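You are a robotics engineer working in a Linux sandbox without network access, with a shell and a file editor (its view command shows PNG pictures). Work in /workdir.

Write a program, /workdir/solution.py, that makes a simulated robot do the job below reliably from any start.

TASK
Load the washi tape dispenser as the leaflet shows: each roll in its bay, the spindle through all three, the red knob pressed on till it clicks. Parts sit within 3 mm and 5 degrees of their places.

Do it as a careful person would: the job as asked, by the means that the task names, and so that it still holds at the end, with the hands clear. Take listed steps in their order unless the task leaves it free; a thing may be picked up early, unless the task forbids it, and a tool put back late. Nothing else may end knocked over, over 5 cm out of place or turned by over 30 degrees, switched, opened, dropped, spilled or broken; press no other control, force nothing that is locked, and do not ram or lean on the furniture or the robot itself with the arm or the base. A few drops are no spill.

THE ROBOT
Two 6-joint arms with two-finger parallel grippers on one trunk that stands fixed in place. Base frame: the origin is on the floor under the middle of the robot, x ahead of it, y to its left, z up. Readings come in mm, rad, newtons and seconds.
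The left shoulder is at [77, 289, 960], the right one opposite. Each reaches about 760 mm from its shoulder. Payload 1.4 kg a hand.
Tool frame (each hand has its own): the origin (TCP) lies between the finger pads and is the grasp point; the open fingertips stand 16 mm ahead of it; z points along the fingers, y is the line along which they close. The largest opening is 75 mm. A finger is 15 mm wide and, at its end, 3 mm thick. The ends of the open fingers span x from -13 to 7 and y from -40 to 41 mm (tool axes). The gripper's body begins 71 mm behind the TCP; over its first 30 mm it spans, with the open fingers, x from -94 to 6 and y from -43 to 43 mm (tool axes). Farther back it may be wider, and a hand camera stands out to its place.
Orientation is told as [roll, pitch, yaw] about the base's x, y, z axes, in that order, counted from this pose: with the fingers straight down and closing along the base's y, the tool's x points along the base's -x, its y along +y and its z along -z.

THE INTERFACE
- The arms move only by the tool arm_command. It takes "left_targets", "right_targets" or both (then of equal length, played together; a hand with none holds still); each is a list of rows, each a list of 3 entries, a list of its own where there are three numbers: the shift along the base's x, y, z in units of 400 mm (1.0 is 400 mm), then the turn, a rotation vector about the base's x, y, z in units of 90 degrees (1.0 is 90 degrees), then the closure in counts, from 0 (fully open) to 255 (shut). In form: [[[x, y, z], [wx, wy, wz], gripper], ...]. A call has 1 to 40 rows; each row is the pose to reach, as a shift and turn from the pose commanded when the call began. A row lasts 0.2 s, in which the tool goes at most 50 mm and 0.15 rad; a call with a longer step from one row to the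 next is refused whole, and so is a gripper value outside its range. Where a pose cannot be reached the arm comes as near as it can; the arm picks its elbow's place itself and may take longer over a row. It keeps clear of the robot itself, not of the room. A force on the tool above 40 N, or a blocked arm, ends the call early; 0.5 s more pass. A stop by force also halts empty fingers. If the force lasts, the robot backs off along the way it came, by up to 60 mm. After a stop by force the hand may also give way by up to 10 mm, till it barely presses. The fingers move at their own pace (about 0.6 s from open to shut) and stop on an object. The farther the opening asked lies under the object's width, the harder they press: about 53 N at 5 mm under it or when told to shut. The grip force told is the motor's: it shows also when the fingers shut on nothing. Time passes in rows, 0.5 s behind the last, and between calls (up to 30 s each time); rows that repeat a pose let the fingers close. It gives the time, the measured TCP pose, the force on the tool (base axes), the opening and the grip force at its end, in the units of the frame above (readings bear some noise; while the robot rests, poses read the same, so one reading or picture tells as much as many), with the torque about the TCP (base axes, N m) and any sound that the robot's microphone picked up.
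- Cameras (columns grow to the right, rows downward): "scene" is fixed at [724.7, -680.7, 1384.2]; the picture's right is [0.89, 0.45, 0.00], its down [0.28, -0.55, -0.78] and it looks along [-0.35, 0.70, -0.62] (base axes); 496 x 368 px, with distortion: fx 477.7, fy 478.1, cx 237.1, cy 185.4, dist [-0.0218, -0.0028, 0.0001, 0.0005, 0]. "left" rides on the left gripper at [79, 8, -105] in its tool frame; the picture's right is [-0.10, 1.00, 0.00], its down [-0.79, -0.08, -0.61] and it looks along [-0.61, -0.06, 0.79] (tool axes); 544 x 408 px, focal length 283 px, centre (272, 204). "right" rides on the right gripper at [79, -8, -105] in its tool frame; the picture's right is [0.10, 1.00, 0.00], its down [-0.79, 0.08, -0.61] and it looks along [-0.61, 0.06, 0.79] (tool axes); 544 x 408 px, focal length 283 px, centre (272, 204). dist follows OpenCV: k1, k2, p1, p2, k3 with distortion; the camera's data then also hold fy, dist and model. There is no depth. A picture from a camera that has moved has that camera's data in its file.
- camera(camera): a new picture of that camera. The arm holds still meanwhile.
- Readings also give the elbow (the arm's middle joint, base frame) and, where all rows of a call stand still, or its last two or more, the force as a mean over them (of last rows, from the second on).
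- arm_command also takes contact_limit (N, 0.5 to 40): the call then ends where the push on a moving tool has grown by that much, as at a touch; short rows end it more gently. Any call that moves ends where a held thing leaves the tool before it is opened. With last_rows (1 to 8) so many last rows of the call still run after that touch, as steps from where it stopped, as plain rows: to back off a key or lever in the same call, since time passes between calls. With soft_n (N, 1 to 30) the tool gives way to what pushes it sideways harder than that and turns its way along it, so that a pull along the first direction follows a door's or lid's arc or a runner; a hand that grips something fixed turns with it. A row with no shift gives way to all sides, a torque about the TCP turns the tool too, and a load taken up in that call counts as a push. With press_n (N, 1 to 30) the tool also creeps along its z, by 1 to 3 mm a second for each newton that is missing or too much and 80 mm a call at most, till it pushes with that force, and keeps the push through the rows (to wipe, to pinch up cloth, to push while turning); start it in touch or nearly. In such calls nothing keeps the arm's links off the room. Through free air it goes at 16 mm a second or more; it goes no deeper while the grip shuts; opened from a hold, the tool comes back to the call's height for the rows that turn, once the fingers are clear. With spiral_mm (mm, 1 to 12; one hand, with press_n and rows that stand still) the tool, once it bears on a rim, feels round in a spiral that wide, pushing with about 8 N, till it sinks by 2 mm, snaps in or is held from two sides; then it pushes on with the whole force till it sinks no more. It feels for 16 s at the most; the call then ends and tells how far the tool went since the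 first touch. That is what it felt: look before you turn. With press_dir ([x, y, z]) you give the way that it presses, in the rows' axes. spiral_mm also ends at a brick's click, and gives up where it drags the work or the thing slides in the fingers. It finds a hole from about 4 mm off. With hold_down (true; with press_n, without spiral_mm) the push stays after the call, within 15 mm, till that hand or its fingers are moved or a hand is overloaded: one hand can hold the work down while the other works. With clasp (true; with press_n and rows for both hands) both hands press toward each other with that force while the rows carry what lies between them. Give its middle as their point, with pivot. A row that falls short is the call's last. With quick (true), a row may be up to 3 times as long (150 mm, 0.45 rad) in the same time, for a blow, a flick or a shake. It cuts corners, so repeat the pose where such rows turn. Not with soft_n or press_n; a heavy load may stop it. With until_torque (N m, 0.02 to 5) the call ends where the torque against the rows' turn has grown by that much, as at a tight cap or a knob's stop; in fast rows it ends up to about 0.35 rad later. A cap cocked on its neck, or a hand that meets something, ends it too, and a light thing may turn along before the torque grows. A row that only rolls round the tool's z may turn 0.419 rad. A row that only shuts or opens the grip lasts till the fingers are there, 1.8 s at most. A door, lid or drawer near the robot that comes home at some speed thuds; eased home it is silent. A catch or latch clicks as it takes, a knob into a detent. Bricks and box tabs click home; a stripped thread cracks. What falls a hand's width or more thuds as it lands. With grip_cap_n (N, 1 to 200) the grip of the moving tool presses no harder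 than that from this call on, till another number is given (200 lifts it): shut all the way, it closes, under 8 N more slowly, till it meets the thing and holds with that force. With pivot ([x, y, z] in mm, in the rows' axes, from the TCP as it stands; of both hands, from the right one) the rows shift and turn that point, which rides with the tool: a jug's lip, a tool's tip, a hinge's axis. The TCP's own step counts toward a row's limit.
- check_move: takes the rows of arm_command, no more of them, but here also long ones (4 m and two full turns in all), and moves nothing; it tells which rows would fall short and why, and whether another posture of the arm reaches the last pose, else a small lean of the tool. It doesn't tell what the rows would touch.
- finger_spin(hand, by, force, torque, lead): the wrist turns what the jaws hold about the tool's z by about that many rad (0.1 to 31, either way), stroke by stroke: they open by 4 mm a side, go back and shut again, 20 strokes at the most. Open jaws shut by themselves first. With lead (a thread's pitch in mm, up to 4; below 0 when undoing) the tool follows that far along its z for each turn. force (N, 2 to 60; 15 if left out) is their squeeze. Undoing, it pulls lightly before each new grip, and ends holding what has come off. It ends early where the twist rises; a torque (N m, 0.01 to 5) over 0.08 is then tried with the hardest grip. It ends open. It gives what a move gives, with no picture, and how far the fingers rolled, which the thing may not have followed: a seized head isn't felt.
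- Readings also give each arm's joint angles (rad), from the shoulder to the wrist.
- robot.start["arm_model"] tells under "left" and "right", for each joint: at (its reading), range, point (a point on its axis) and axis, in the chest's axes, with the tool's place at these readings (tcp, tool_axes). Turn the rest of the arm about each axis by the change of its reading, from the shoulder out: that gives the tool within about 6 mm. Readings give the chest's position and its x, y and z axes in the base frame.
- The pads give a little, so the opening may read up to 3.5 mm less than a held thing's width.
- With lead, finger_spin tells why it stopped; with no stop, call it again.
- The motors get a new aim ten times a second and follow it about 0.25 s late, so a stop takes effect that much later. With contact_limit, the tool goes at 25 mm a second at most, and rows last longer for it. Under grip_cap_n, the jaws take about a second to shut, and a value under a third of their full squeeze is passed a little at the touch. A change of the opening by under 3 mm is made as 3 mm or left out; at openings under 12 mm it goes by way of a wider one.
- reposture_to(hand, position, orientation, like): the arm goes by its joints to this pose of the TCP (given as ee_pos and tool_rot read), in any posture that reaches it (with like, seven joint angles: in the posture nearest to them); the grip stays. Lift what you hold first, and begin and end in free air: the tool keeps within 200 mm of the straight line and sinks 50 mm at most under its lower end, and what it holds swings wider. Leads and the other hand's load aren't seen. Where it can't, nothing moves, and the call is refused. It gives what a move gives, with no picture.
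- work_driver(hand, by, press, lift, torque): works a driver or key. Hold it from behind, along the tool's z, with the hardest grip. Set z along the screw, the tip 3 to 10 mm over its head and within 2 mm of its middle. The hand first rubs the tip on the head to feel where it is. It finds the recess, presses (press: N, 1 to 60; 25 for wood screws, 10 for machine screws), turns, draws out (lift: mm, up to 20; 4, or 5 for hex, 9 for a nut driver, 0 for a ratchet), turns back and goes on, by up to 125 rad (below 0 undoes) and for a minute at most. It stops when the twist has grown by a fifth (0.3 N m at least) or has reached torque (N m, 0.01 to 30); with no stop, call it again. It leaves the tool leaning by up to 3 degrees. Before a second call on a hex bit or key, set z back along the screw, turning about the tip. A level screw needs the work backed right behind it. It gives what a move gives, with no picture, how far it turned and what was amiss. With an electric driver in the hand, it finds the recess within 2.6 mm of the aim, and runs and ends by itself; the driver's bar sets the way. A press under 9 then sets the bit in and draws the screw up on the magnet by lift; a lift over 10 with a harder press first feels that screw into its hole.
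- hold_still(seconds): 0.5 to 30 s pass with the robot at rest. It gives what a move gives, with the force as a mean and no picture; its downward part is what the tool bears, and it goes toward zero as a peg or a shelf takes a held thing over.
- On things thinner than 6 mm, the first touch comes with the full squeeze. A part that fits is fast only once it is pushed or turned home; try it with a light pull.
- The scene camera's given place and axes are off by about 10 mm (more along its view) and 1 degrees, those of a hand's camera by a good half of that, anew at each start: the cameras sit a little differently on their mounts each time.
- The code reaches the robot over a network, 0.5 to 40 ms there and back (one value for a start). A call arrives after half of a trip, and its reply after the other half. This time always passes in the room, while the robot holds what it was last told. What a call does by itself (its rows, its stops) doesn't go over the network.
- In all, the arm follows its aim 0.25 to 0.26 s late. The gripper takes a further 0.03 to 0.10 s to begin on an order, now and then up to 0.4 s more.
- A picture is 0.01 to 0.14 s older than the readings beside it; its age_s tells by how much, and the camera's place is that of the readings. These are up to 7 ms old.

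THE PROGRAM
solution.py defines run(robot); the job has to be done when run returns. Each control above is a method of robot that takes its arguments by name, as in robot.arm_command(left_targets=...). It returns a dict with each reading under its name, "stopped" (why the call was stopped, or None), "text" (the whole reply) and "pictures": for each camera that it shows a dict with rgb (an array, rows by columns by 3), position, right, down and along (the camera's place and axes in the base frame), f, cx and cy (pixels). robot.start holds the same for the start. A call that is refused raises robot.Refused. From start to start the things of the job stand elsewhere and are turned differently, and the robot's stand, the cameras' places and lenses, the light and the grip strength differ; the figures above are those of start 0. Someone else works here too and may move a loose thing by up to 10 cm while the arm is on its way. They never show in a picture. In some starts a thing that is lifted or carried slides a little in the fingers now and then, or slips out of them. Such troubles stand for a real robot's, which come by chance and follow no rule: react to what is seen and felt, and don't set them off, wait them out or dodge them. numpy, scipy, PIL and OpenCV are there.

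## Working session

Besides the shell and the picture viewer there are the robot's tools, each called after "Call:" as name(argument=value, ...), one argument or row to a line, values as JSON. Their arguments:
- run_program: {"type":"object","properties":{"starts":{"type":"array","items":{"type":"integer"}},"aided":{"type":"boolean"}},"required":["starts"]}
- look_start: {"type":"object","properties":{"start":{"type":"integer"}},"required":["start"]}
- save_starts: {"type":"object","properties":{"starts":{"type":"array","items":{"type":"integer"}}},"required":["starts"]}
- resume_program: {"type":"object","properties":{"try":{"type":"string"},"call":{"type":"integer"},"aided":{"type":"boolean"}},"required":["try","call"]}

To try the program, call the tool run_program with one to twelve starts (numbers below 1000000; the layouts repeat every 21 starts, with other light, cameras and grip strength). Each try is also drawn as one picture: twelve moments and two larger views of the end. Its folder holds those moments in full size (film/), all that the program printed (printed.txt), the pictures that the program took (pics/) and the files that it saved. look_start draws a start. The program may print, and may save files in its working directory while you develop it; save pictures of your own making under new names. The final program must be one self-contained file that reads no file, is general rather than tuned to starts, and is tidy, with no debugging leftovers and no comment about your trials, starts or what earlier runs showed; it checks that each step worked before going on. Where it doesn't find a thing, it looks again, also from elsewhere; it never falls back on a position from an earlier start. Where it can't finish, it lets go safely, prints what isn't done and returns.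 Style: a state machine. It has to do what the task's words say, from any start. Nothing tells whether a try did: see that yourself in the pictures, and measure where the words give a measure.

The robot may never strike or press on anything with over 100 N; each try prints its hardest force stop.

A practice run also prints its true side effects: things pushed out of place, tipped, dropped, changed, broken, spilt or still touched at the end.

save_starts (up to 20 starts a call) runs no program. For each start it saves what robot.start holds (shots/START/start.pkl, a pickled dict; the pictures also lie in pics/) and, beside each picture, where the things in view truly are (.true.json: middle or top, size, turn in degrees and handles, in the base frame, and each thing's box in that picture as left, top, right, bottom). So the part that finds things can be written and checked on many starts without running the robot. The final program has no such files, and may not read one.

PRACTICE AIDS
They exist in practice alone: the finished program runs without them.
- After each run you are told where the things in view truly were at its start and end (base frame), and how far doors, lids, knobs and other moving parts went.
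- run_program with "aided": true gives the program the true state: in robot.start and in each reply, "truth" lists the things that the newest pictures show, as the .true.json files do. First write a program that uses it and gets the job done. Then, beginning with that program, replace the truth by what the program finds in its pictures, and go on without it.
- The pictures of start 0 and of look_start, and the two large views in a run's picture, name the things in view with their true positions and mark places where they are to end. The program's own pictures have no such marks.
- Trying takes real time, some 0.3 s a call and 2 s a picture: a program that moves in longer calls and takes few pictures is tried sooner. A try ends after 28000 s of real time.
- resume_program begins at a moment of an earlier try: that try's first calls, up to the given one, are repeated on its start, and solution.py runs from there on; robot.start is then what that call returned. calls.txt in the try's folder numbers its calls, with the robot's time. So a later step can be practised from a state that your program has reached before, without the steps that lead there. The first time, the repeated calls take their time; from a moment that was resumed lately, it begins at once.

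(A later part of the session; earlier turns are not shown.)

View /workdir/runs/044_start176/film.png

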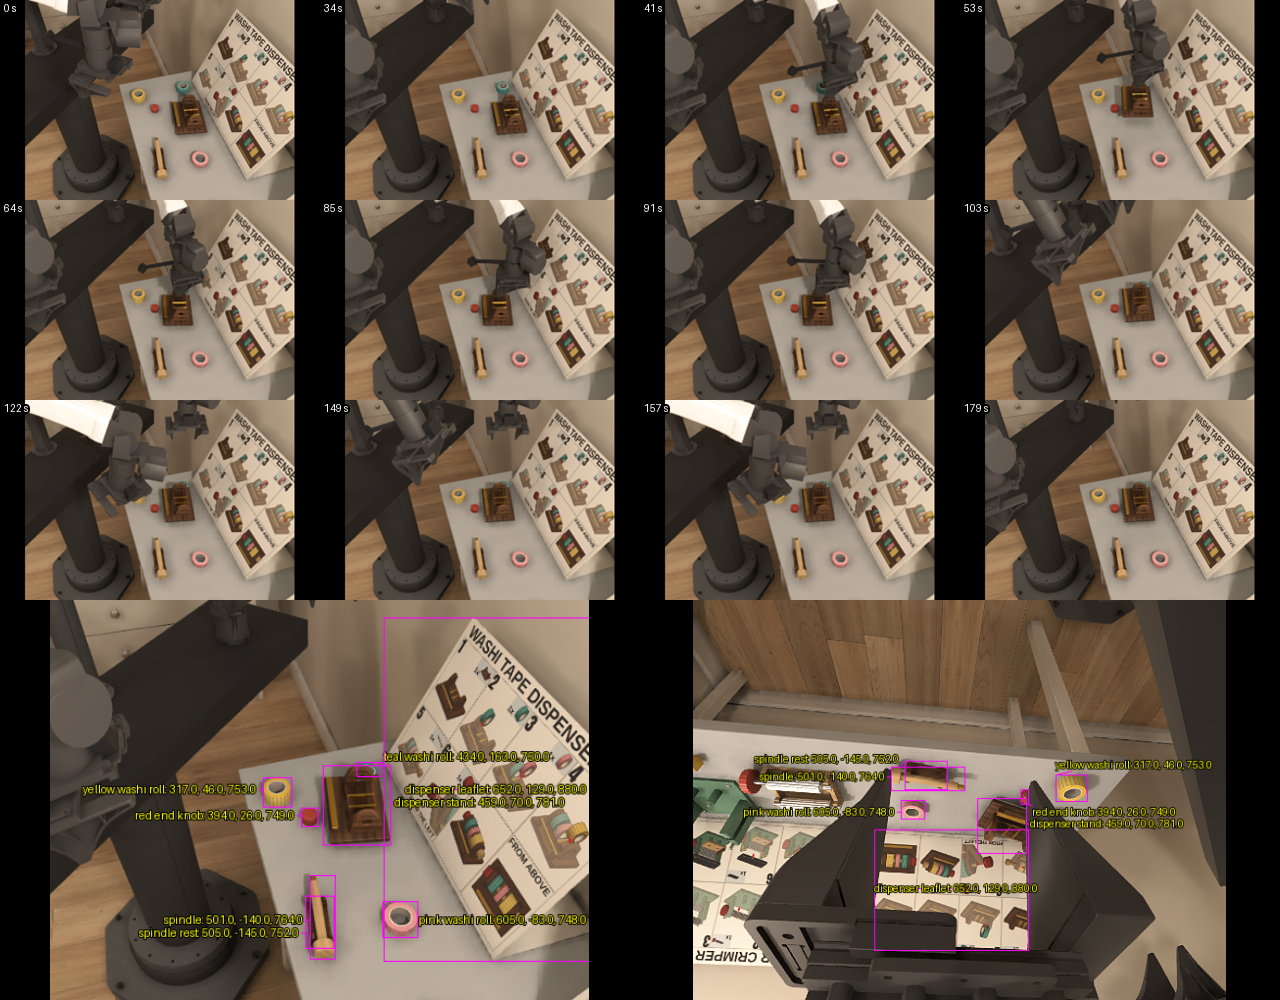

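```bash
cd /workdir; dev/sum.sh 045; grep -n "STATE thread_spindle" -A75 runs/045_start181/log.txt | grep -v "pic \|look" | cut -c1-200 | head -70
```

```text
--- 045_start176
9 stand left 1.7 [460. 60.] {spindle 0.56} {spindle 0.57}
31 stand left 1.7 [460. 60.] {spindle 0.59} {knob 0.69} {spindle 0.59} {knob 0.71}~
53 stand left 1.7 [460. 60.] {spindle 0.57} {knob 0.65} {spindle 0.57} {knob 0.70}
76 teal right 0.6 load go89:0.7~ !!98 something is in the way!!~ {knob 0.60}.... rel[-0.2 0.2 2.2]
137 pink right 0.7 load~..... rel[0.3 0.2 -0.2]
190 yellow left 1.3 load {spindle 0.54} {knob 0.67}~~... rel[0.1 -0.5 1.7]
226 spindle right 2.1 load~.. i102/0:1.3 i85/1.0:-3.1 i55/0:0.6 i20/0:2. i0/1.0:-0.1
274 knob left 2.2 load {knob 0.71}~~~.. eng2.5:-1.3 p20 <317 'heard: snap']>
 tea[-0.6 0.1 -0.1] 1.3 pin[0.4 0.1 -0.5] 0.4 yel[-0.1 0.1 -0.1] 0.7 spi[0.6 0. 0.4] 0.3 kno[0.9 0.3 0.1] 0.2 | end cpu 108 pics 134
--- 045_start181
9 stand left 1.7 [480. 80.] {pink 0.39}~
33 teal left 1.7 [300. 160.] {yellow 0.39} (50r pin0.34)
59 teal left 1.9 load~... rel[-0.1 -0. 2.2]
92 pink left 1.5 load (96r tea0.29) {yellow 0.40}~~... rel[0.9 -0.3 3.5]
124 yellow left 1.5 load~~... rel[-0.4 -1.1 1.3]
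163 spindle right 1.7 load~... i102/0:0.1 i85/1.0:-6. i55/0:0.4 i20/0:2.2 i0/1.0:3. i0/2.0:-1.
218 knob left 1.8 load.. eng2.5:-0.5 p20 <257 'heard: snap']>
 tea[-0.2 -0.1 -0.3] 0.2 pin[0.5 -0. -0.4] 0.5 yel[-1.4 0.2 0.1] 1.2 spi[0.5 0. 0.7] 0.5 kno[1.1 0.2 0.1] 0.3 | end cpu 77 pics 118
330:175 == STATE thread_spindle
331-175 go right 1 1.9
332-176 go left 1 2.0
339-180   glide right 0 miss 2.7 [0.5 0.3 2.6]
340-181   glide right 1 miss 4.9 [1.3 0.6 4.6]
341-182   glide right 2 miss 1.0 [-0.8 -0.6 -0. ]
345-184 bring spindle [180.5   9.   43. ] off [ 0.4  0.7 -0.2] 0.3 in hand [ 1.2 -0.  -1.  -0.  -1.9 -0. ]
346-185   glide right 0 miss 7.8 [2.9 2.  7. ]
347-186   glide right 1 miss 2.3 [-0.2  0.4  2.3]
348-187   glide right 2 miss 3.6 [2.5 0.1 2.6]
349-188   glide right 3 miss 1.6 [-0.4 -0.4 -1.5]
353-190 bring spindle [175.5   9.   43. ] off [0.2 0.7 1.4] 0.2 in hand [ 1.2 -0.  -1.1 -0.  -2.1 -0. ]
354-191   glide right 0 miss 2.6 [0.7 0.7 2.4]
355-192   glide right 1 miss 3.3 [-2.  -0.5 -2.7]
356-193   glide right 2 miss 0.6 [ 0.3 -0.3  0.4]
360-195 bring spindle [175.5   9.   43. ] off [-0.3 -0.2 -0.6] 0.1 in hand [ 1.4 -0.1 -1.1 -0.  -2.1 -0. ]
364-198 insert 102 0 [0.1 0.1 1.3] [-57.   -0.   -0.2] [480.8  78.7] -39.96192021738177
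368-201 insert 85 1.0 [-6.   1.3  2.6] [-57.   -0.9   0.2] [480.8  78.7] -39.95967232789853
373-204 insert 55 0 [ 0.4 -0.4  2.1] [-57.   -0.   -0.9] [480.8  78.7] -39.96176622605599
378-207 insert 20 0 [ 2.2 -0.3  1.2] [-57.   -0.2  -0.3] [480.8  78.6] -39.96658295368697
383-210 insert 0 1.0 [ 3.  -0.1  0.6] [-57.    0.2  -0.2] [480.7  78.7] -39.95392634539707
388-213 insert 0 2.0 [-1.   0.1  0.8] [-57.   -0.1   0.3] [480.7  78.7] -39.942686894877994
389-216   glide right 0 miss 2.0 [-0.8 -1.3 -1.2]
394-218 seated spindle [1.1 0.1 0.1] [-57.    0.    0.1]
395-218 == STATE choose
396-218 world sta(480,78,737|-39) tea(465,102,780|-39) pin(484,86,780|-39) yel(504,70,780|-39) spi(532,47,780|140) kno(337,254,747|-141) table 738.5
397-218 == STATE fetch knob left 1.8 load
398-218 go left 1 1.9 makes way 1.0
399-219 go right 1 2.0
400-220 go left 1 2.0
```

```bash
cd /workdir; cat src/f_scene.py
```

```text
def resting_poses(name):
    """The ways in which a thing can lie on the table, at the origin; the usual one comes first."""
    def turned(count, M, full=2):
        return list(pose(about(2, np.arange(count) * full * np.pi / count)) @ M)
    if name == "stand":
        return [turned(24, np.eye(4))]
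    if name == "spindle":
        middle = shift(-SHAFT_LENGTH / 2, 0, 0)
        lean = pose(about(1, (HEAD_RADIUS - SHAFT_RADIUS) / SHAFT_LENGTH))
        return [turned(36, shift(0, 0, REST_HEIGHT) @ middle), turned(24, middle @ shift(0, 0, HEAD_RADIUS) @ lean)]
    if name == "knob":
        up = shift(0, 0, KNOB_LENGTH / 2)
        return [[up @ FLAT], [up @ inv(FLAT)], turned(12, shift(0, 0, KNOB_RADIUS))]
    return [[shift(0, 0, ROLLS[name][0] / 2) @ FLAT], turned(6, shift(0, 0, ROLL_RADIUS), 1)]


def slanted_poses(name):
    """Poses for a part that has fallen onto something, with its axis in all likely directions."""
    count, low, high = {"spindle": (150, -0.55, 0.55), "knob": (60, -1, 1)}.get(name, (50, 0, 1))
    turns = about(2, 2.39996 * np.arange(count)) @ about(1, np.arcsin(np.linspace(low, high, count)))
    return pose(turns) @ shift(-SHAFT_LENGTH / 2 * (name == "spindle"), 0, 0)


def seats(name):
    """Where a part belongs, in the stand's frame."""
    if name == "spindle":
        return [shift(OUTER + HEAD_LENGTH / 2, *AXIS) @ HALF_TURN]
    if name == "knob":
        return [shift(OUTER - SHAFT_LENGTH - KNOB_LENGTH / 2, *AXIS)]
    return [shift(ROLLS[name][1], *AXIS) @ turn for turn in (np.eye(4), HALF_TURN)]


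def distance_from(cells):
    """Negative inside."""
    outside, inside = (cv2.distanceTransform(np.uint8(c), cv2.DIST_L2, 5).clip(max=250) for c in (~cells, cells))
    return CELL * (outside - inside)


def look_up(cells, points):
    i, j = (((points[..., k] - GRID[0, 0, k]) / CELL + 0.5).astype(int).clip(0, cells.shape[k] - 1) for k in (0, 1))
    return cells[i, j]


class Scene(Estimate):
    """Finds and follows the things in pictures, and maps the leaflet and the free table."""

    SIZES = {"stand": (120, 120), "spindle": (125, 15), "knob": (30, 30), **dict.fromkeys(ROLLS, (50, 50))}
    LEAN = np.tan(20 * DEG)                 # of the leaflet
    SEEN, SURE = 0.25, 0.42                 # least score of a fit that is expected, and of one that isn't
    NARROW, WIDE = (2.5, 1.7, 1.1, 0.8, 0.8), (4, 3, 2, 1.3, 0.8, 0.8)     # reach of a fit's rounds, in pixels
    FOUND = {"stand": 0.42, "spindle": 0.44, "knob": 0.55, **dict.fromkeys(ROLLS, 0.35)}    # in a search

    def __init__(self, arms):
        super().__init__(arms)
        self.leaflet = None                 # direction away from the robot, and the distance of its foot
        self.inland = np.full(GRID.shape[:2], 999.0)        # distance from the edge of the table
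        self.open = np.full(GRID.shape[:2], 999.0)          # distance from things that aren't the job's

    def known(self):
        return [t for t in self.things.values()
                if t.origin is not None and (t.parent is not self.stand or self.stand.origin is not None)]

    def covers(self, view, thing=None):
        """Everything else that may hide a thing in this view."""
        back, out = inv(view.camera()), []
        for arm, q, width in view.postures:
            margin = 0.3 if thing and thing.parent is arm else 1.2 if arm is view.arm else 2.5
            out.append((hand_solid(round(width), arm is not view.arm), back @ arm.tool(q), margin))
            if arm is not view.arm:
                out += [(solid, back @ M, 0.0) for solid, M in zip(LIMBS, arm.limbs(q))]
        return out + [(t.solid, back @ self.pose(t), 0.0) for t in self.known() if t is not thing]

    def set_white(self, views):
        """The table is the least warm of the bright surfaces below the cameras."""
        for arm in self.arms:
            pixels = []
            for v in (v for v in views if v.arm is arm):
                clear = v.from_above(v.clear_of(self.covers(v)), self.table) > 0.99
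                near = (np.abs(GRID - [480, 0]) < [180, 250]).all(-1)
                pixels.append(v.from_above(v.image, self.table)[clear & near])
            pixels = np.vstack(pixels)
            pixels = pixels[(pixels.mean(1) > np.percentile(pixels.mean(1), 30)) & (pixels.max(1) < 250)]
            order = np.argsort(pixels[:, 2] / pixels[:, 0])
            arm.white = np.median(pixels[order[int(0.75 * len(order)):int(0.95 * len(order))]], 0)

    def match(self, view, thing, start, expected, spread, others, blurs=NARROW):
        """Fit from this start; the score counts edges, colour and nearness to what is expected."""
        fit = view.fit(thing.solid, start, expected, spread + np.diag([1e-2] * 3 + [1e-6] * 3), others, blurs)
        if fit is None:
            return 0, None
        patch = view.patch(thing, fit[0], others)
        colours = np.maximum(view.colour(thing.name), 0.5 * view.unclear())
        colour = view.sample(colours, patch[None]).mean() if len(patch) > 4 else 0
        mask = view.silhouette(thing.solid, fit[0])
        around = cv2.dilate(mask, np.ones((11, 11))) > cv2.dilate(mask, np.ones((3, 3)))
        outside = view.colour(thing.name)[around].mean()
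        score = fit[3] - 0.4 * max(0, 0.65 - colour + outside)
        return score - (self.wrong_face(view, fit[0], others) if thing.name == "knob" else 0), fit

    def wrong_face(self, view, M, others):
        """How much the knob's face that is in sight speaks against its pose: only the front has a dark hole."""
        facing = unit(inv(M)[:3, 3])[0]
        rings = [apply(M, np.c_[np.full(12, np.sign(facing) * KNOB_LENGTH / 2), circle(r, 12)]) for r in (3, 9.5)]
        rings = [view.project(ring[view.sees(ring, others)]) for ring in rings]
        if abs(facing) < 0.4 or min(map(len, rings)) < 6:
            return 0
        middle, rim = (np.median(view.sample(view.image, ring[None])[..., 0]) + 1 for ring in rings)
        return 0.2 * (middle > 0.9 * rim) if facing > 0 else np.clip(1.6 - 2 * middle / rim, 0, 0.7)

    def track(self, view, thing, least=0.3):
        """Refine a thing's pose from a view and tell the score, or None if it should be out of sight."""
        self.age(view.arm, view.q)
        others = self.covers(view, thing)
        expected = inv(view.camera()) @ self.pose(thing)
        length = view.outline(thing.solid, expected, others)[3].sum()
        whole = thing.solid.visible(inv(expected)[:3, 3])[:, 13].sum() * view.f[0] / np.linalg.norm(expected[:3, 3])
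        if length < max(40, 0 if thing.name == "spindle" and thing.parent else 0.75 * least * whole):
            return None
        expected, J = self.expect(view, thing)
        nudge = self.nudge(thing)
        spread = J @ self.P @ J.T + self.doubt(thing, *nudge)
        reach = 2.5 * np.sqrt(np.trace(spread[:3, :3]) / 2) * view.f[0] / np.linalg.norm(expected[:3, 3])
        starts = expected, view.slide(thing, expected, others, min(reach, 40))[1]

        def merit(match):
            return match[0] - 0.002 * min(self.innovation(thing, expected, J, match[1])[2], 50) if match[1] else -1
        score, fit = max((self.match(view, thing, M, expected, spread, others) for M in starts), key=merit)
        if score < {None: self.SURE + 0.1, view.arm: self.SEEN + 0.08}.get(thing.parent, -9):
            wide = self.cast_about(view, thing, expected, 9 * spread, others)
            if wide[0] > max(self.SURE, score + 0.1):
                score, fit = wide
        if score < self.SEEN:
            return score
        before = self.P.copy()
        for attempt in range(6 if score > self.SURE else 2):
            if self.innovation(thing, expected, J, fit)[2] < 20:
                self.update(thing, expected, J, fit)
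                return score
            #D say('    loosen',thing.name,view.arm.hand,untwist(inv(expected)@fit[0])*[1,1,1,57,57,57])
            if thing.parent is view.arm:
                self.loosen(thing, *np.multiply(nudge, max(attempt, 1)))
            else:
                self.loosen(thing, *nudge)
                self.loosen_arm(view.arm)
        self.P = before
        return 0

    def cast_about(self, view, thing, expected, spread, others):
        """The best fit a little way off what is expected, also nearer or farther, or slid down in the fingers."""
        far = np.linalg.norm(expected[:3, 3])
        steps = [expected[:3, 3] * d / far for d in (-16, -8, 0, 8, 16)]
        steps += [-d * UP @ view.camera()[:3, :3] for d in (12, 18, 24) if thing.parent is view.arm]
        slid = [view.slide(thing, pose(p=step) @ expected, others, 16 * view.f[0] / far) for step in steps]
        return max((self.match(view, thing, M, expected, spread, others, self.WIDE)
                    for _, M in sorted(slid, key=lambda s: -s[0])[:2]), key=lambda m: m[0])

    def nudge(self, thing):
        """How far a thing may have slid unnoticed, along and about its parent's axes."""
        if thing.parent is None:
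            rise = 2.5 if thing.name == "spindle" else 0.1
            return (3, 3, rise), (0.5 * rise * DEG, 0.5 * rise * DEG, 3 * DEG)
        if thing.parent is self.stand:
            return (1.5, 0.7, 0.7), (0, 1.5 * DEG, 1.5 * DEG)
        return (1.5, 0.5, 1.5), (0.5 * DEG, 3 * DEG, 0.5 * DEG)

    def before_leaflet(self, points):
        away, foot = self.leaflet
        back = np.minimum(self.LEAN * (points[..., 2] - self.table), 165)       # higher up there is a wall
        return (foot + back - points[..., :2] @ away) / np.hypot(1, self.LEAN)

    def candidates(self, view, thing, fallen):
        """Points over the table where a patch of the thing's colour and size is seen."""
        clear, height = view.clear_of(self.covers(view, thing)), self.table + (fallen or 20)
        patch, table = (view.from_above(view.colour(n) * clear, height) for n in (thing.name, "table"))
        length, width = np.array(self.SIZES[thing.name]) / CELL
        size, n = (length + width) / 2, int(length)
        cells, response = np.moveaxis(np.mgrid[-n:n + 1, -n:n + 1], 0, -1), 0
        for c, s in circle(1, 24)[:1 if length == width else 12]:
            u, v = cells @ [c, s] / length, cells @ [-s, c] / width
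            core = (u * u + v * v < 0.3) if length == width else (np.abs(u) < 0.5) & (np.abs(v) < 0.5)
            rim = (cv2.dilate(np.uint8(core), np.ones((9, 9))) > 0) & ~core
            response = np.maximum(response, cv2.filter2D(patch, -1, core / core.sum() - 1.3 * rim / rim.sum()))
        if not fallen:
            response = response * (cv2.GaussianBlur(table, (0, 0), 0.3 * size + 3) / 0.25).clip(max=1)
        response = response * (self.inland > -10)
        peaks = (response == cv2.dilate(response, np.ones((int(size),) * 2))) & (response > 0.08)
        return [(r, view, spot) for r, spot in zip(response[peaks], GRID[peaks])]

    def suppose(self, thing, M, fallen):
        if fallen:
            self.put(thing, M, [18] * 3, [12 * DEG] * 3)
        else:
            self.lay(thing, M, 20, 12 * DEG)

    def guesses(self, thing, view, spot, fallen):
        """Fits of the thing, in each way that it can lie, at a spot of one view."""
        self.age(view.arm, view.q)
        others, back, place = self.covers(view, thing), inv(view.camera()), shift(*spot, self.table + fallen)
        reach = (0.2 * self.SIZES[thing.name][0] + 8) * view.f[0] / np.linalg.norm((back @ place)[:3, 3])
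        for poses in [slanted_poses(thing.name)] if fallen else resting_poses(thing.name):
            slid = [(*view.slide(thing, back @ G, others, reach), G) for G in place @ poses]
            for _, start, guess in sorted(slid, key=lambda s: -s[0])[:min(1 + len(poses) // 8, 6)]:
                self.suppose(thing, guess, fallen)
                expected, J = self.expect(view, thing)
                score, fit = self.match(view, thing, start, expected, J @ self.P @ J.T, others, self.WIDE)
                if score > self.FOUND[thing.name]:
                    seen, k = view.camera() @ fit[0], int(abs(guess[2, 0]) > 0.5)
                    yaw = np.arctan2(*seen[1::-1, k]) - np.arctan2(*guess[1::-1, k])
                    lying = pose(about(2, yaw) @ guess[:3, :3], [*seen[:2, 3], guess[2, 3]])
                    yield score, seen if fallen else lying, view, fit

    def findings(self, thing, views, near, fallen=0):
        """Scores and states of the filter for poses at which a thing is seen to lie on the table, or
        on something else at about the height `fallen`. `near` may give a point that it can't be far from."""
        before, found = self.save(), []
        spots = [c for view in views for c in self.candidates(view, thing, fallen)]
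        spots = sorted((c for c in spots if near is None or np.linalg.norm(c[2] - near) < 140), key=lambda c: -c[0])
        guesses = [g for _, view, spot in spots[:5] for g in self.guesses(thing, view, spot, fallen)]
        guesses.sort(key=lambda g: -g[0])
        self.restore(before)
        tried = []
        for score, M, view, fit in guesses:
            if len(tried) > (7 if fallen else 4) or score < guesses[0][0] - 0.2:
                break
            if any(np.abs((M - N)[:3, [0, 3]] / [0.2, 8]).max() < 1 for N in tried):
                continue
            tried.append(M)
            self.suppose(thing, M, fallen)
            self.age(view.arm, view.q)
            self.update(thing, *self.expect(view, thing), fit)
            scores = [score] + self.scores(thing, [v for v in views if v is not view], 0.6)
            if fallen:
                self.settle(thing)
                scores = self.scores(thing, views, 0.45)
                doubt = 0.04 + 0.1 * max(0, self.overlap(thing) - 3)
            else:
                usual_height = self.table + resting_poses(thing.name)[0][0][2, 3]
                doubt = 0.05 * (not thing.handled and abs(M[2, 3] - usual_height) > 4)
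            doubt += 0.1 * (thing.lost is not None and look_up(self.open, M[:3, 3]) < 0)
            found.append(((np.sum(scores) + 0.2) / (len(scores) + 0.5) - doubt, self.save()))
            #D say('  finding',thing.name,fallen,'%.2f'%found[-1][0],self.pose(thing)[:3,3].round(),self.pose(thing)[:3,0].round(1),np.array(scores)*10)
            self.restore(before)
        return [f for f in found if f[0] > self.FOUND[thing.name]]

    def settle(self, thing):
        """A fallen thing that touches the stand belongs to that."""
        if self.parted(thing, self.stand) < 5:
            self.put(thing, self.pose(thing), [3] * 3, [5 * DEG] * 3, self.stand)

    def parted(self, thing, other):
        return other.solid.distance(apply(inv(self.pose(other)) @ self.pose(thing), thing.solid.faces[:, :3])).min()

    def overlap(self, thing):
        """How far a thing is supposed to be inside something else, or above all that could bear it."""
        points = apply(self.pose(thing), thing.solid.edges[:, :3])
        bottom = points[:, 2].min() - self.table
        nearest = min(self.parted(thing, other) for other in self.known() if other is not thing)
        return max(-bottom, -nearest, min(bottom - REST_HEIGHT, nearest) - 8, -10 - self.before_leaflet(points).min())

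    def findings_in_stand(self, part, views):
        """The same for a part that has come into its seat, or part of the way."""
        before, found = self.save(), []
        for back in {"spindle": range(0, 80, 8), "knob": (0, 5)}.get(part.name, [0]):
            M = self.pose(self.stand) @ seats(part.name)[0] @ shift(-back, 0, 0)
            self.put(part, M, (2, 1, 1), (0, 1.5 * DEG, 1.5 * DEG), self.stand)
            found.append((self.judge(part, views), self.save()))
            self.restore(before)
        return [f for f in found if f[0] > 0.35]

    def find(self, thing, views, near=None, least=0.0):
        """Search these views for a thing. If it isn't found, it stays where it was thought to be."""
        may_have_fallen = thing.handled and (thing.origin is None or thing.parent is self.stand)
        before, thing.origin = self.save(), None
        found = self.findings(thing, views, near)
        if may_have_fallen and self.stand.origin is not None:
            found += self.findings_in_stand(thing, views)
            for height in (58, 30):
                if not any(score > self.FOUND[thing.name] + 0.3 for score, _ in found):
                    found += self.findings(thing, views, thing.lost if near is None else near, height)
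        score, state = max(found, key=lambda f: f[0], default=(least, None))
        #D say('find',thing.name,'%.2f'%score)
        self.restore(state if score > least else before)
        return score > least

    def find_again(self, thing, views, score):
        """If a thing's place has a doubtful score, search round it for one that is clearly better."""
        doubtful = score < max(self.SURE, self.FOUND[thing.name] + 0.05)
        return doubtful and self.find(thing, views, self.middle(thing), score + 0.15)

    def middle(self, thing):
        return apply(self.pose(thing), thing.solid.edges[:, :3]).mean(0)[:2]

    def lose(self, thing):
        thing.lost, thing.origin = self.middle(thing), None

    def scores(self, thing, views, least):
        return [score for score in (self.track(view, thing, least) for view in views) if score is not None]

    def judge(self, thing, views, unseen=0):
        """Follow a thing through the views and tell how well they bear out its pose."""
        scores = self.scores(thing, views, 0.45)
        #D say('judge',thing.name,np.array(scores)*10)
        return (np.sum(scores) + 0.1) / (len(scores) + 0.5) if scores else unseen

    def find_leaflet(self, views):
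        """The leaning plane behind the stand on which the print agrees between the two cameras."""
        prints = []
        for v in views:
            clear, light = v.clear_of(self.covers(v)), np.log(v.image.mean(2) + 20)
            fine, coarse = (cv2.GaussianBlur(light * clear, (0, 0), s) / (cv2.GaussianBlur(clear, (0, 0), s) + 1e-3)
                            for s in (2, 9))
            prints.append((fine - coarse).clip(-0.25, 0.25) * clear)
        middle = self.pose(self.stand)[:2, 3]
        along, height = np.mgrid[-260:261:10, 20:280:10].reshape(2, -1)

        def best(angles, distances):
            scores = []
            for a in angles:
                away = distances[:, None] + height * self.LEAN
                flat = np.stack(np.broadcast_arrays(away, along, self.table + height), -1)
                points = apply(pose(about(2, a), [*middle, 0]), flat)
                left, right = (sum(v.at(p, points) for v, p in zip(views, prints) if v.arm is arm) for arm in self.arms)
                scores.append((left * right).sum(1))
            i, j = np.unravel_index(np.argmax(scores), np.shape(scores))
            return angles[i], distances[j]
        angle, distance = best(np.arange(-80, 81, 4) * DEG, np.arange(30, 340, 8))
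        angle, distance = best(angle + np.arange(-4, 5) * DEG, distance + np.arange(-10, 11, 2))
        away = np.array([np.cos(angle), np.sin(angle)])
        self.leaflet = away, middle @ away + distance

    def map_table(self, views):
        """The table is the plain grey area round the stand; what else stands on it is clutter."""
        grey = seen = 0
        for v in views:
            clear = v.clear_of(self.covers(v))
            soft = cv2.GaussianBlur(np.log(v.image.mean(2) + 20), (0, 0), 1)
            plain = np.hypot(cv2.Sobel(soft, -1, 1, 0), cv2.Sobel(soft, -1, 0, 1)) < 0.4
            grey = grey + v.from_above(v.colour("table") * plain * clear, self.table)
            seen = seen + v.from_above(clear, self.table)
        before = GRID @ self.leaflet[0] < self.leaflet[1]
        free = cv2.morphologyEx(np.uint8((grey > 0.45 * seen + 0.2) & before), cv2.MORPH_OPEN, np.ones((3, 3)))
        count, labels = cv2.connectedComponents(free)
        near = np.linalg.norm(GRID - self.pose(self.stand)[:2, 3], axis=2) < 250
        sizes = np.bincount(labels[near & (free > 0)], minlength=count)
        cells = cv2.findNonZero(np.uint8(sizes[labels] > 0.15 * sizes.max()))
        top = cv2.fillConvexPoly(np.zeros_like(free), cv2.convexHull(cells), 1)
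        self.inland = distance_from(top == 0)
        self.open = distance_from((self.inland > 12) & (grey < 0.4 * seen) & (seen > 0.5))
        self.claim(self.known())

    def claim(self, things):
        """What was seen at the places of these things isn't clutter."""
        ground, clutter = np.dstack([GRID, np.full(GRID.shape[:2], self.table + 20)]), self.open < 0
        for thing in things:
            clutter &= thing.solid.distance(apply(inv(self.pose(thing)), ground)) > 32
        self.open = distance_from(cv2.morphologyEx(np.uint8(clutter), cv2.MORPH_OPEN, np.ones((3, 3))) > 0)
```

```bash
cd /workdir/dev; cat r1.py; cat rec.py; cat dbg.py; ls /workdir/runs/045_start181 | head -30; sed -n 1,130p ../src/e_world.py
```

```text
# explain low-ease routes: replays a run's geometry from looks/checkpoints
from lib import *
import keep
def explain(w,arm,q,width,load=None):
    other=[a for a in w.arms if a is not arm][0]
    c,r,want=w.spheres(arm,q[None],width,load);c=c[0];n=len(hand_spheres(width))
    poses={t:None for t in w.known() if load and load in (t,t.parent)}
    name=lambda i,n,m:'hand%s'%hand_spheres(width)[i,:3].round() if i<n else 'load' if i<m-8 else ['wrist','motor','elbow','end','f1','f2','f3','heel'][i-m+8]
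    f=(w.distance(c,poses)-r)/want;i=f.argmin();h=c[i,2]-w.table
    d=dict(table=h,trunk=max(c[i,0]-125,c[i,2]-1000),leaf=w.before_leaflet(c[i])-10,clutter=max(look_up(w.open,c[i][None])[0]-6,h-CLUTTER_HEIGHT),**{t.name:t.solid.distance(apply(inv(w.pose(t)),c[i][None]))[0] for t in w.known() if t not in poses})
    th,sz,_=w.spheres(other,other.q[None],other.width);th=th[0];D=cdist(c,th)-sz-r[:,None];D[:,sz==0]=999;a,b=np.unravel_index(D.argmin(),D.shape)
    return 'room %.1f | %s-%s %.1f at %s| arms %s-%s %.1f'%(arm.room(q)/.12,name(i,n,len(c)),min(d,key=d.get),f[i],c[i].round(),name(a,n,len(c)),name(b,n,len(th)),(D.min()-10)/15)
def job_at(run,call):
    return keep.load('/workdir/runs/%s/state_%03d.pkl'%(run,call),globals())
def show(w,arm,goal,width=75):
    r=w.route(arm,goal,width,w.other(arm).q);path,least=r.path,r.ease;load=w.held(arm);other=[a for a in w.arms if a is not arm][0]
    print(arm.hand,'least %.1f'%least,[arm.tool(q)[:3,3].round() for q in [arm.q,*path]],'other',other.tool()[:3,3].round())
    P=np.vstack([np.linspace(a,b,12) for a,b in zip([arm.q,*path],path)]);e=w.ease_at(arm,P,width,{t:None for t in w.known() if load and load in (t,t.parent)},load,[other.q]);print(e)
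    print('  ',explain(w,arm,P[e.argmin()],width,load))


class _Rec:
    def __init__(s,robot):
        import pickle
        s._r=robot;s.start=robot.start;s.Refused=robot.Refused;s._f=open('rec.pkl','wb');s._p=pickle;s._put('start',{},robot.start)
    def _put(s,n,k,r):
        if n=='camera': r={**r,'pictures':{c:{a:b for a,b in p.items() if a!='rgb'} for c,p in r['pictures'].items()}}
        s._p.dump((n,k,r),s._f);s._f.flush()
    def __getattr__(s,n):
        def call(**k):
            STATE['calls']+=1;STATE['pics']+=n=='camera'
            try: r=getattr(s._r,n)(**k)
            except s.Refused as e: s._put(n,k,('refused',str(e)));raise
            extra=[l for l in r['text'].split('\n') if not l.startswith(('t:','left_','right_','left joints','right joints','chest','stops so far'))] if n!='camera' else []
            if extra: say('TEXT',extra)
            s._put(n,k,r);return r
        return call
_run=run
def run(robot):
    import pickle,time
    t0=time.process_time()
    try: _run(_Rec(robot))
    finally: pickle.dump(LOG,open('follow.pkl','wb'));say('end cpu %.0f pics %d'%(time.process_time()-t0,STATE['pics']))


LOG=[];STATE={'calls':0,'pics':0,'out':None,'truth':{},'hook':None}
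np.set_printoptions(precision=1,suppress=True,linewidth=200)
def say(*a):
    if STATE['out'] is None: STATE['out']=open('log.txt','w')
    print('%3d'%STATE['calls'],*a,file=STATE['out'],flush=True)
def note_track(job,view,thing,score):
    if STATE['hook']: STATE['hook'](job,view,thing,score)
    if score is not None: say('    pic',STATE['pics'],view.arm.hand[0],thing.name,'%.2f'%score,'LOW' if score<.5 else '')
def report(job):
    w=job.world
    say('world',' '.join('%s(%d,%d,%d|%d)'%(t.name[:3],*w.pose(t)[:3,3],heading(w.pose(t))/DEG) for t in w.known()),'table %.1f'%w.table)
def checkpoint(job,tag=''):
    import sys;sys.path.insert(0,'/workdir/dev');import keep
    if STATE.get('keep'): keep.dump(job,'state_%03d.pkl'%STATE['calls'],globals());say('CHECKPOINT',tag)
def restore(robot,run,call):
    import sys;sys.path.insert(0,'/workdir/dev');import keep
    job=keep.load('/workdir/runs/%s/state_%03d.pkl'%(run,call),globals());job.robot=robot;STATE['calls']=call
    return job
def snap(job):
    w=job.world
    return dict(x=w.x.copy(),P=w.P.copy(),things={n:(getattr(t.parent,'hand',getattr(t.parent,'name',None)),t.origin) for n,t in w.things.items()},
      arms={a.hand:dict(q=a.q,width=a.width,mount=a.mount,white=getattr(a,'white',None),last=w.last_q[a]) for a in job.arms})
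def note_look(job,before,things):
    import pickle
    r=dict(call=STATE['calls'],pic=STATE['pics'],hands=[v.arm.hand for v in job.views],things=[t.name for t in things],before=before,after=snap(job))
    with open(STATE.get('dir','.')+'/looks.pkl','ab') as f: pickle.dump(r,f)
def note_state(job,state):
    m=job.move;n=state.__name__
    say('== STATE',n,*([m.thing.name,m.arm.hand,round(m.ease,1),'load' if m.loads else m.end[:2,3]] if n=='fetch' else []));checkpoint(job,n)
calls.txt
film
film.png
follow.pkl
log.txt
looks.pkl
pics
printed.txt
rec.pkl
solution.py


# ---------------------------------------------------------------- what is where

FLAT = pose(about(1, np.pi / 2))            # a part lying with its x downward
HALF_TURN = pose(about(2, np.pi))


class Thing:
    def __init__(self, name, solid, slot):
        self.name, self.solid, self.slot = name, solid, slot
        self.parent = None                  # the table, an arm or the stand
        self.origin = None                  # pose in the parent's frame; None while it is not found
        self.handled = False
        self.lost = None                    # the place over which it was last known to be


class Estimate:
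    """Kalman filter over the errors of both arms, the table's height and the poses of the things."""

    ARM_SPREAD = np.r_[np.array([0.7, 0.7, 0.7, 2.5, 2, 3]) * DEG, 15, 8, 8, [0.6 * DEG] * 3]
    TIP_SPREAD = np.array([3.5, 8, 3.0])                    # of the fingertips' place as the arms stand at first
    PLAY = np.r_[[1.1] * 3, [0.4 * DEG] * 3]                # the part of an arm's error that changes as it moves
    TABLE = 36

    def __init__(self, arms):
        self.arms = list(arms)
        solids = {"stand": stand_solid(), **{name: roll_solid(ROLLS[name][0]) for name in ROLLS},
                  "spindle": spindle_solid(), "knob": knob_solid()}
        self.things = {n: Thing(n, s, np.arange(6) + 37 + 6 * i) for i, (n, s) in enumerate(solids.items())}
        self.stand = self.things["stand"]
        self.x = np.zeros(37 + 6 * len(solids))
        self.x[self.TABLE] = 740
        self.P = np.diag(np.r_[np.tile(np.r_[self.ARM_SPREAD, self.PLAY], 2), 15, np.ones(6 * len(solids))] ** 2)
        self.slots = {arm: np.arange(18) + 18 * i for i, arm in enumerate(self.arms)}
        self.last_q = {arm: arm.q for arm in self.arms}
        for arm, k in self.slots.items():
            J = np.array([(arm.tool(error=e) - arm.tool())[:3, 3] / 1e-6 for e in 1e-6 * np.eye(18)]).T
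            P = self.P[np.ix_(k, k)]
            self.P[np.ix_(k, k)] = np.linalg.inv(np.linalg.inv(P) + J.T @ np.diag(self.TIP_SPREAD ** -2) @ J)

    @property
    def table(self):
        return self.x[self.TABLE]

    def save(self):
        return self.x.copy(), self.P.copy(), dict(self.last_q), [(t.parent, t.origin) for t in self.things.values()]

    def restore(self, state):
        self.x, self.P, self.last_q = state[0].copy(), state[1].copy(), dict(state[2])
        for thing, place in zip(self.things.values(), state[3]):
            thing.parent, thing.origin = place
        for arm in self.arms:
            arm.error = self.x[self.slots[arm]]

    def frame(self, parent, x):
        if parent is None:
            return shift(0, 0, x[self.TABLE])
        return parent.tool(error=x[self.slots[parent]]) if isinstance(parent, Arm) else self.pose(parent, x)

    def pose(self, thing, x=None):
        x = self.x if x is None else x
        return self.frame(thing.parent, x) @ thing.origin @ twist(x[thing.slot])

    def put(self, thing, M, shifts, turns, parent=None):
        """Set a thing's pose anew, with its uncertainty along and about the parent's axes."""
        thing.parent, thing.origin = parent, inv(self.frame(parent, self.x)) @ M
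        self.x[thing.slot] = self.P[thing.slot] = self.P[:, thing.slot] = 0
        self.loosen(thing, shifts, turns)

    def lay(self, thing, M, shift_by, turn_by):
        self.put(thing, M, (shift_by, shift_by, 0.15), (0.1 * DEG, 0.1 * DEG, turn_by))

    def doubt(self, thing, shifts, turns):
        R = np.kron(np.eye(2), thing.origin[:3, :3])
        return R.T @ np.diag(np.r_[shifts, turns] ** 2.0) @ R

    def loosen(self, thing, shifts, turns):
        self.P[np.ix_(thing.slot, thing.slot)] += self.doubt(thing, shifts, turns)

    def loosen_arm(self, arm):
        k = self.slots[arm]
        self.P[k, k] += np.r_[0.1 * self.ARM_SPREAD, 1.5 * self.PLAY] ** 2

    def age(self, arm, q):
        """Forget as much of the arm's play as it has moved."""
        keep = np.exp(-np.abs(q - self.last_q[arm]).max() / 0.6 - 0.01)
        k = self.slots[arm][12:]
        self.x[k] *= keep
        self.P[k] *= keep
        self.P[:, k] *= keep
        self.P[k, k] += (1 - keep ** 2) * self.PLAY ** 2
        self.last_q[arm], arm.error = q, self.x[self.slots[arm]]

    def expect(self, view, thing):
        """The thing's pose in the camera's frame and its derivative by the state."""
        def relative(x):
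            return inv(view.camera(x[self.slots[view.arm]])) @ self.pose(thing, x)
        used, link = [self.TABLE, *self.slots[view.arm]], thing
        while isinstance(link, Thing):
            used, link = used + [*link.slot], link.parent
        M, J = relative(self.x), np.zeros((6, len(self.x)))
        for i in {*used, *self.slots.get(link, [])}:
            D = inv(M) @ relative(self.x + 1e-6 * (np.arange(len(self.x)) == i))
            J[:, i] = np.array([*D[:3, 3], D[2, 1], D[0, 2], D[1, 0]]) / 1e-6
        return M, J

    def innovation(self, thing, expected, J, fit):
        """Gain terms of a fit, and how surprising it is."""
        M, H, g = fit[:3]
        ray = np.r_[inv(M)[:3, 3] * 0.005, 0, 0, 0]
        spin = 0.2 * DEG if thing is self.stand else 3.0
        floor = np.diag(np.r_[[np.linalg.norm(ray) / 5] * 3, spin, 0.2 * DEG, 0.2 * DEG] ** 2) + np.outer(ray, ray)
        residual = g + H @ untwist(inv(expected) @ M)
        soften = np.linalg.inv(np.eye(6) + H @ (J @ self.P @ J.T + floor))
        miss = np.linalg.solve(H + 1e-3 * np.diag([1, 1, 1, 300, 300, 300]), residual)
        return soften @ H, soften @ residual, miss @ soften @ H @ miss

    def update(self, thing, expected, J, fit):
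        H, g, _ = self.innovation(thing, expected, J, fit)
        K = self.P @ J.T
        self.x += K @ g
        self.P -= K @ H @ K.T
        self.P = (self.P + self.P.T) / 2
        for other in self.things.values():
            if other.origin is not None:
                other.origin = other.origin @ twist(self.x[other.slot])
                self.x[other.slot] = 0
        for arm in self.arms:
            arm.error = self.x[self.slots[arm]]
```

```bash
cd /workdir; cat runs/044_start181/pics/222_left.json; echo; ls runs/044_start181/pics | head -8; cat runs/044_start181/pics/000_left.json; cat dev/lib.py; ls shots | tr '\n' ' '; sed -n 1,60p src/d_view.py
```

```text
{"position": [244.4, -84.4, 867.7], "right": [-0.4484, 0.842, -0.3001], "down": [-0.2346, 0.2131, 0.9484], "along": [0.8625, 0.4956, 0.102], "f": 282.9, "cx": 272.0, "cy": 204.0, "age_s": 0.046}
000_left.json
000_left.png
000_right.json
000_right.png
000_scene.json
000_scene.png
002_left.json
002_left.png
{"position": [229.8, 253.4, 1090.5], "right": [0.0994, 0.995, 0.0051], "down": [0.7843, -0.0815, 0.6151], "along": [0.6124, -0.0571, -0.7885], "f": 282.9, "cx": 272.0, "cy": 204.0, "age_s": 0.017}import os,glob,sys,time,pickle
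for _f in sorted(glob.glob('/workdir/src/*.py')): exec(compile(open(_f).read().replace('#D ','' if os.environ.get('D') else '#'),_f,'exec'))
from show import rec,pics,grid,zoom,log
np.set_printoptions(precision=1,suppress=True,linewidth=200)
SURV=[f'007_start{i}' for i in range(12)]+[f'008_start{i}' for i in range(33,42)]
def dots(im,uv,col=(0,255,0),k=1,r=10):
    for p in uv: cv2.circle(im,tuple((((p+.5)*k-.5)*16).astype(int).tolist()),r,col,-1,cv2.LINE_AA,4)
NAMES={'dispenser stand':'stand','teal washi roll':'teal','pink washi roll':'pink','yellow washi roll':'yellow','spindle':'spindle','red end knob':'knob','dispenser leaflet':'leaflet','spindle rest':'rest'}
def truth(replies):
    d={}
    for r in replies:
        if not isinstance(r,dict): continue
        t=r.get('truth') or []
        if isinstance(t,dict): t=t.get('things',[])
        for x in t:
            n=NAMES.get(x['name'])
            if n:
                M=pose(about(2,x['yaw']*DEG),x['centre'])
                d[n]=M@shift(0,0,-32) if n=='stand' else M@shift(65-HEAD_LENGTH/2,0,0)@pose(about(2,np.pi)) if n=='spindle' else M if n in('leaflet','rest') else pose(FLAT[:3,:3],[*x['centre'][:2],740+x['size'][2]/2])
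    return d
def overlay(v,items,k=1,others=()):
    im=cv2.resize(v.image.astype(np.uint8),None,fx=k,fy=k,interpolation=cv2.INTER_CUBIC)
    for j,(s,M) in enumerate(items):
        p,uv,n,l=v.outline(s,M,[*others,*[(a,b,0) for i,(a,b) in enumerate(items) if i!=j]]);dots(im,uv,[(0,255,0),(255,0,255),(0,0,255),(0,0,255),(0,0,255),(0,255,255)][j%6],k,6 if k==1 else 10)
    return im
def load_survey(run):
    R=rec(run);st=R[0][2];arms={h:Arm(st,h) for h in HANDS};V=[]
    for n,k,r in R[1:]:
        if n=='camera': V.append(View(r['pictures'][k['camera']],arms[k['camera']],arms.values()))
        else:
            for a in arms.values(): a.read(r)
    return arms,V,truth([r for n,k,r in R])

def worlds():
    K={**pickle.load(open('/workdir/dev/v5_0.pkl','rb')),**pickle.load(open('/workdir/dev/v5_1.pkl','rb'))};out={}
    for run in SURV:
        E,V,tr=K[run];T=E.things
        for n in T:
            if T[n].origin is None: E.lay(T[n],tr[n],3,.1)
        sp=E.pose(T['spindle']);E.rest=pose(about(2,heading(sp)),[*apply(sp,[[50.5,0,0]])[0,:2],E.table])
        out[int(run[9:])%21]=E
    for E in out.values(): E.shyness=0.0;E.failed=[]
    return out
exec(open('/workdir/dev/dbg.py').read());STATE['out']=sys.stdout
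class End(Exception): pass
class Replay:
    class Refused(Exception): pass
    def __init__(s,run,upto=9999):
        from PIL import Image
        s.R=rec(run);s.start=s.R[0][2];s.i=0;s.upto=upto;s.files=[f for f in sorted(glob.glob(f'/workdir/runs/{run}/pics/*.png'),key=lambda f:int(os.path.basename(f).split('_')[0])) if '/000_' not in f][-sum(x[0]=='camera' for x in s.R):];s.k=0;s.Image=Image
    def __getattr__(s,n):
        def call(**k):
            s.i+=1;STATE['calls']=s.i
            if s.i>=min(len(s.R),s.upto+1): raise End()
            m,kk,r=s.R[s.i]
            if m!=n or (n=='camera' and k!=kk): print('DIVERGED at',s.i,n,m);raise End()
            if n=='camera':
                r['pictures'][k['camera']]['rgb']=np.array(s.Image.open(s.files[s.k]).convert('RGB'));s.k+=1;STATE['pics']=s.k
            return r
        return call
def replay(run,upto=9999,show=(),k=1,quiet=True,crop=None,cols=3):
    """replays with the run's own solution.py; overlays at these call numbers"""
    src=open(f'/workdir/runs/{run}/solution.py').read();g={'__name__':'sol'};exec(compile(src,run,'exec'),g)
    R=Replay(run,upto);job=g['Job'](R);ims=[];g['STATE']['out']=open(os.devnull,'w') if quiet else sys.stdout;g['STATE'].update(keep=0,dir='/tmp')
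    g['print']=lambda *a,**k: None if quiet or k.get('file') not in (None,sys.stdout) else print(*a,**k)
    old=job.look
    def look(*a,**kw):
        g['STATE']['calls']=R.i;out=old(*a,**kw)
        if R.i in show:
            for v in job.views:
                w=job.world;im=overlay(v,[(t.solid,inv(v.camera())@w.pose(t)) for t in w.known()],k,w.covers(v)[:4])
                cv2.putText(im,f'{R.i} {v.arm.hand}',(4,16),0,.55,(0,255,255),2);ims.append(im)
        return out
    job.look=look
    try: job.run()
    except End: pass
    if ims: grid(ims,cols)
    return job,g
def raw(run,calls,cols=3,k=1):
    R=rec(run);P=Replay(run);idx=[i for i,x in enumerate(R) if x[0]=='camera'];ims=[]
    for c in calls:
        im=cv2.resize(np.array(P.Image.open(P.files[idx.index(c)]).convert('RGB')),None,fx=k,fy=k,interpolation=cv2.INTER_CUBIC);cv2.putText(im,f'{c} {R[c][1]["camera"]}',(4,16),0,.55,(0,255,255),2);ims.append(im)
    grid(ims,cols)

def first_start(run):
    for f in sorted(glob.glob('/workdir/runs/*_%s/rec.pkl'%run.split('_')[1]))[::-1]:
        st=pickle.load(open(f,'rb'))[2]
        if len(st['pictures'])>2 and st['t']==0: return st
def stream(path):
    with open(path,'rb') as f:
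        while True:
            try: yield pickle.load(f)
            except EOFError: return
class Looks:
    def __init__(s,run):
        if '_' not in run or 'start' not in run: run=os.path.basename(glob.glob(f'/workdir/runs/{run.split("_")[0]}_start{run.split("_")[1] if "_" in run else "*"}')[0])
        s.run=run;s.P=Replay(run);s.L=list(stream(f'/workdir/runs/{run}/looks.pkl'));s.cams=[(k['camera'],r['pictures'][k['camera']]) for n,k,r in s.P.R if n=='camera']
        s.arms=[Arm(s.P.start if len(s.P.start['pictures'])>2 and 'arm_model' in s.P.start else first_start(run),h) for h in HANDS];s.w=Planner(s.arms);s.by={l['call']:l for l in s.L}
    def set(s,S):
        w=s.w;w.x,w.P=S['x'].copy(),S['P'].copy();ref={None:None,'stand':w.stand,**{a.hand:a for a in s.arms}}
        for a in s.arms:
            d=S['arms'][a.hand];a.q,a.width,a.mount,a.white=d['q'],d['width'],d['mount'],d['white'];w.last_q[a]=d['last'];a.error=w.x[w.slots[a]]
        for n,(p,o) in S['things'].items(): w.things[n].parent,w.things[n].origin=ref[p],o
    def view(s,i):
        h,p=s.cams[i];return View({**p,'rgb':np.array(s.P.Image.open(s.P.files[i]).convert('RGB'))},s.arms[HANDS.index(h)],s.arms)
    def load(s,l,when='before'):
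        l=s.by[max(c for c in s.by if c<=l)] if isinstance(l,int) else l;s.set(l[when]);n=len(l['hands']);return [s.view(i) for i in range(l['pic']-n,l['pic'])]
    def ims(s,calls,k=1,when='after',hands='lr'):
        out=[]
        for c in calls:
            for v in s.load(c,when):
                if v.arm.hand[0] in hands: out.append(draw(s.w,v,k,f'{s.run} {c} {v.arm.hand}'))
        return out
def draw(w,v,k=1,text=''):
    im=overlay(v,[(t.solid,inv(v.camera())@w.pose(t)) for t in w.known()],k,w.covers(v)[:4]);cv2.putText(im,text,(4,16),0,.5,(0,255,255),2);return im
0 1 10 11 12 13 14 15 16 17 18 19 2 20 21 22 23 24 25 26 27 28 29 3 30 31 32 33 34 35 36 37 38 39 4 5 6 7 8 9 

# ---------------------------------------------------------------- pictures

def picture_pose(picture):
    U, _, V = np.linalg.svd(np.array([picture["right"], picture["down"], picture["along"]]).T)
    return pose(U @ V, picture["position"])


# Ranges of hue, saturation and brightness, with the table taken as white.
COLOURS = {"stand": [(8, 34), (0.22, 1), (0, 0.65)], "teal": [(150, 195), (0.15, 1), (0.1, 9)],
           "pink": [(-35, 5), (0.13, 0.42), (0.35, 9)], "yellow": [(39, 68), (0.36, 1), (0.3, 9)],
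           "spindle": [(26, 44), (0.2, 0.52), (0.55, 9)], "knob": [(-8, 14), (0.42, 1), (0.2, 9)],
           "table": [(-99, 399), (-1, 0.13), (0.35, 9)]}
CELL = 4.0
GRID = np.moveaxis(np.mgrid[140:860:CELL, -520:520:CELL], 0, -1)    # the ground within reach


class View:
    """One picture of a hand's camera. Poses handed to it are in the camera's frame."""

    def __init__(self, picture, arm, arms=()):
        self.arm, self.width = arm, arm.width
        self.q = arm.motor_joints(picture_pose(picture) @ inv(arm.given_mount))
        self.postures = [(a, self.q if a is arm else a.q, a.width) for a in arms]
        self.f = np.array([picture["f"], picture.get("fy", picture["f"])])
        self.centre = np.array([picture["cx"], picture["cy"]]) - 0.5
        self.image = cv2.GaussianBlur(np.asarray(picture["rgb"], np.float32), (0, 0), 0.6)
        self.size = np.array(self.image.shape[1::-1])
        self.cache = {}

    def camera(self, error=None):
        return self.arm.tool(self.q, error) @ self.arm.mount

    def project(self, points):
        return points[..., :2] / np.maximum(points[..., 2:], 1) * self.f + self.centre

    def inside(self, uv, margin=3):
        return ((uv > margin) & (uv < self.size - 1 - margin)).all(-1)

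    def sample(self, image, uv):
        return cv2.remap(image, np.asarray(uv, np.float32), None, cv2.INTER_LINEAR, borderMode=cv2.BORDER_REPLICATE)

    def normals(self, points, tangents):
        """Pixels of edge points, the edges' normals there and the pixels to a millimetre along them."""
        uv = self.project(points)
        t = self.project(points + tangents) - uv
        scale = np.linalg.norm(t, axis=-1) + 1e-9
        return uv, t[..., ::-1] * [-1, 1] / scale[..., None], scale

    def sees(self, points, others):
        seen = (points[:, 2] > 25) & self.inside(self.project(points))
        for other, place, margin in others:
            back = inv(place)
            seen[seen] = ~other.hides(back[:3, 3], apply(back, points[seen]), margin)
        return seen

    def outline(self, solid, M, others):
        """The solid's edge points that are in sight, with pixels, normals and length in pixels."""
        edges = solid.visible(inv(M)[:3, 3])
```

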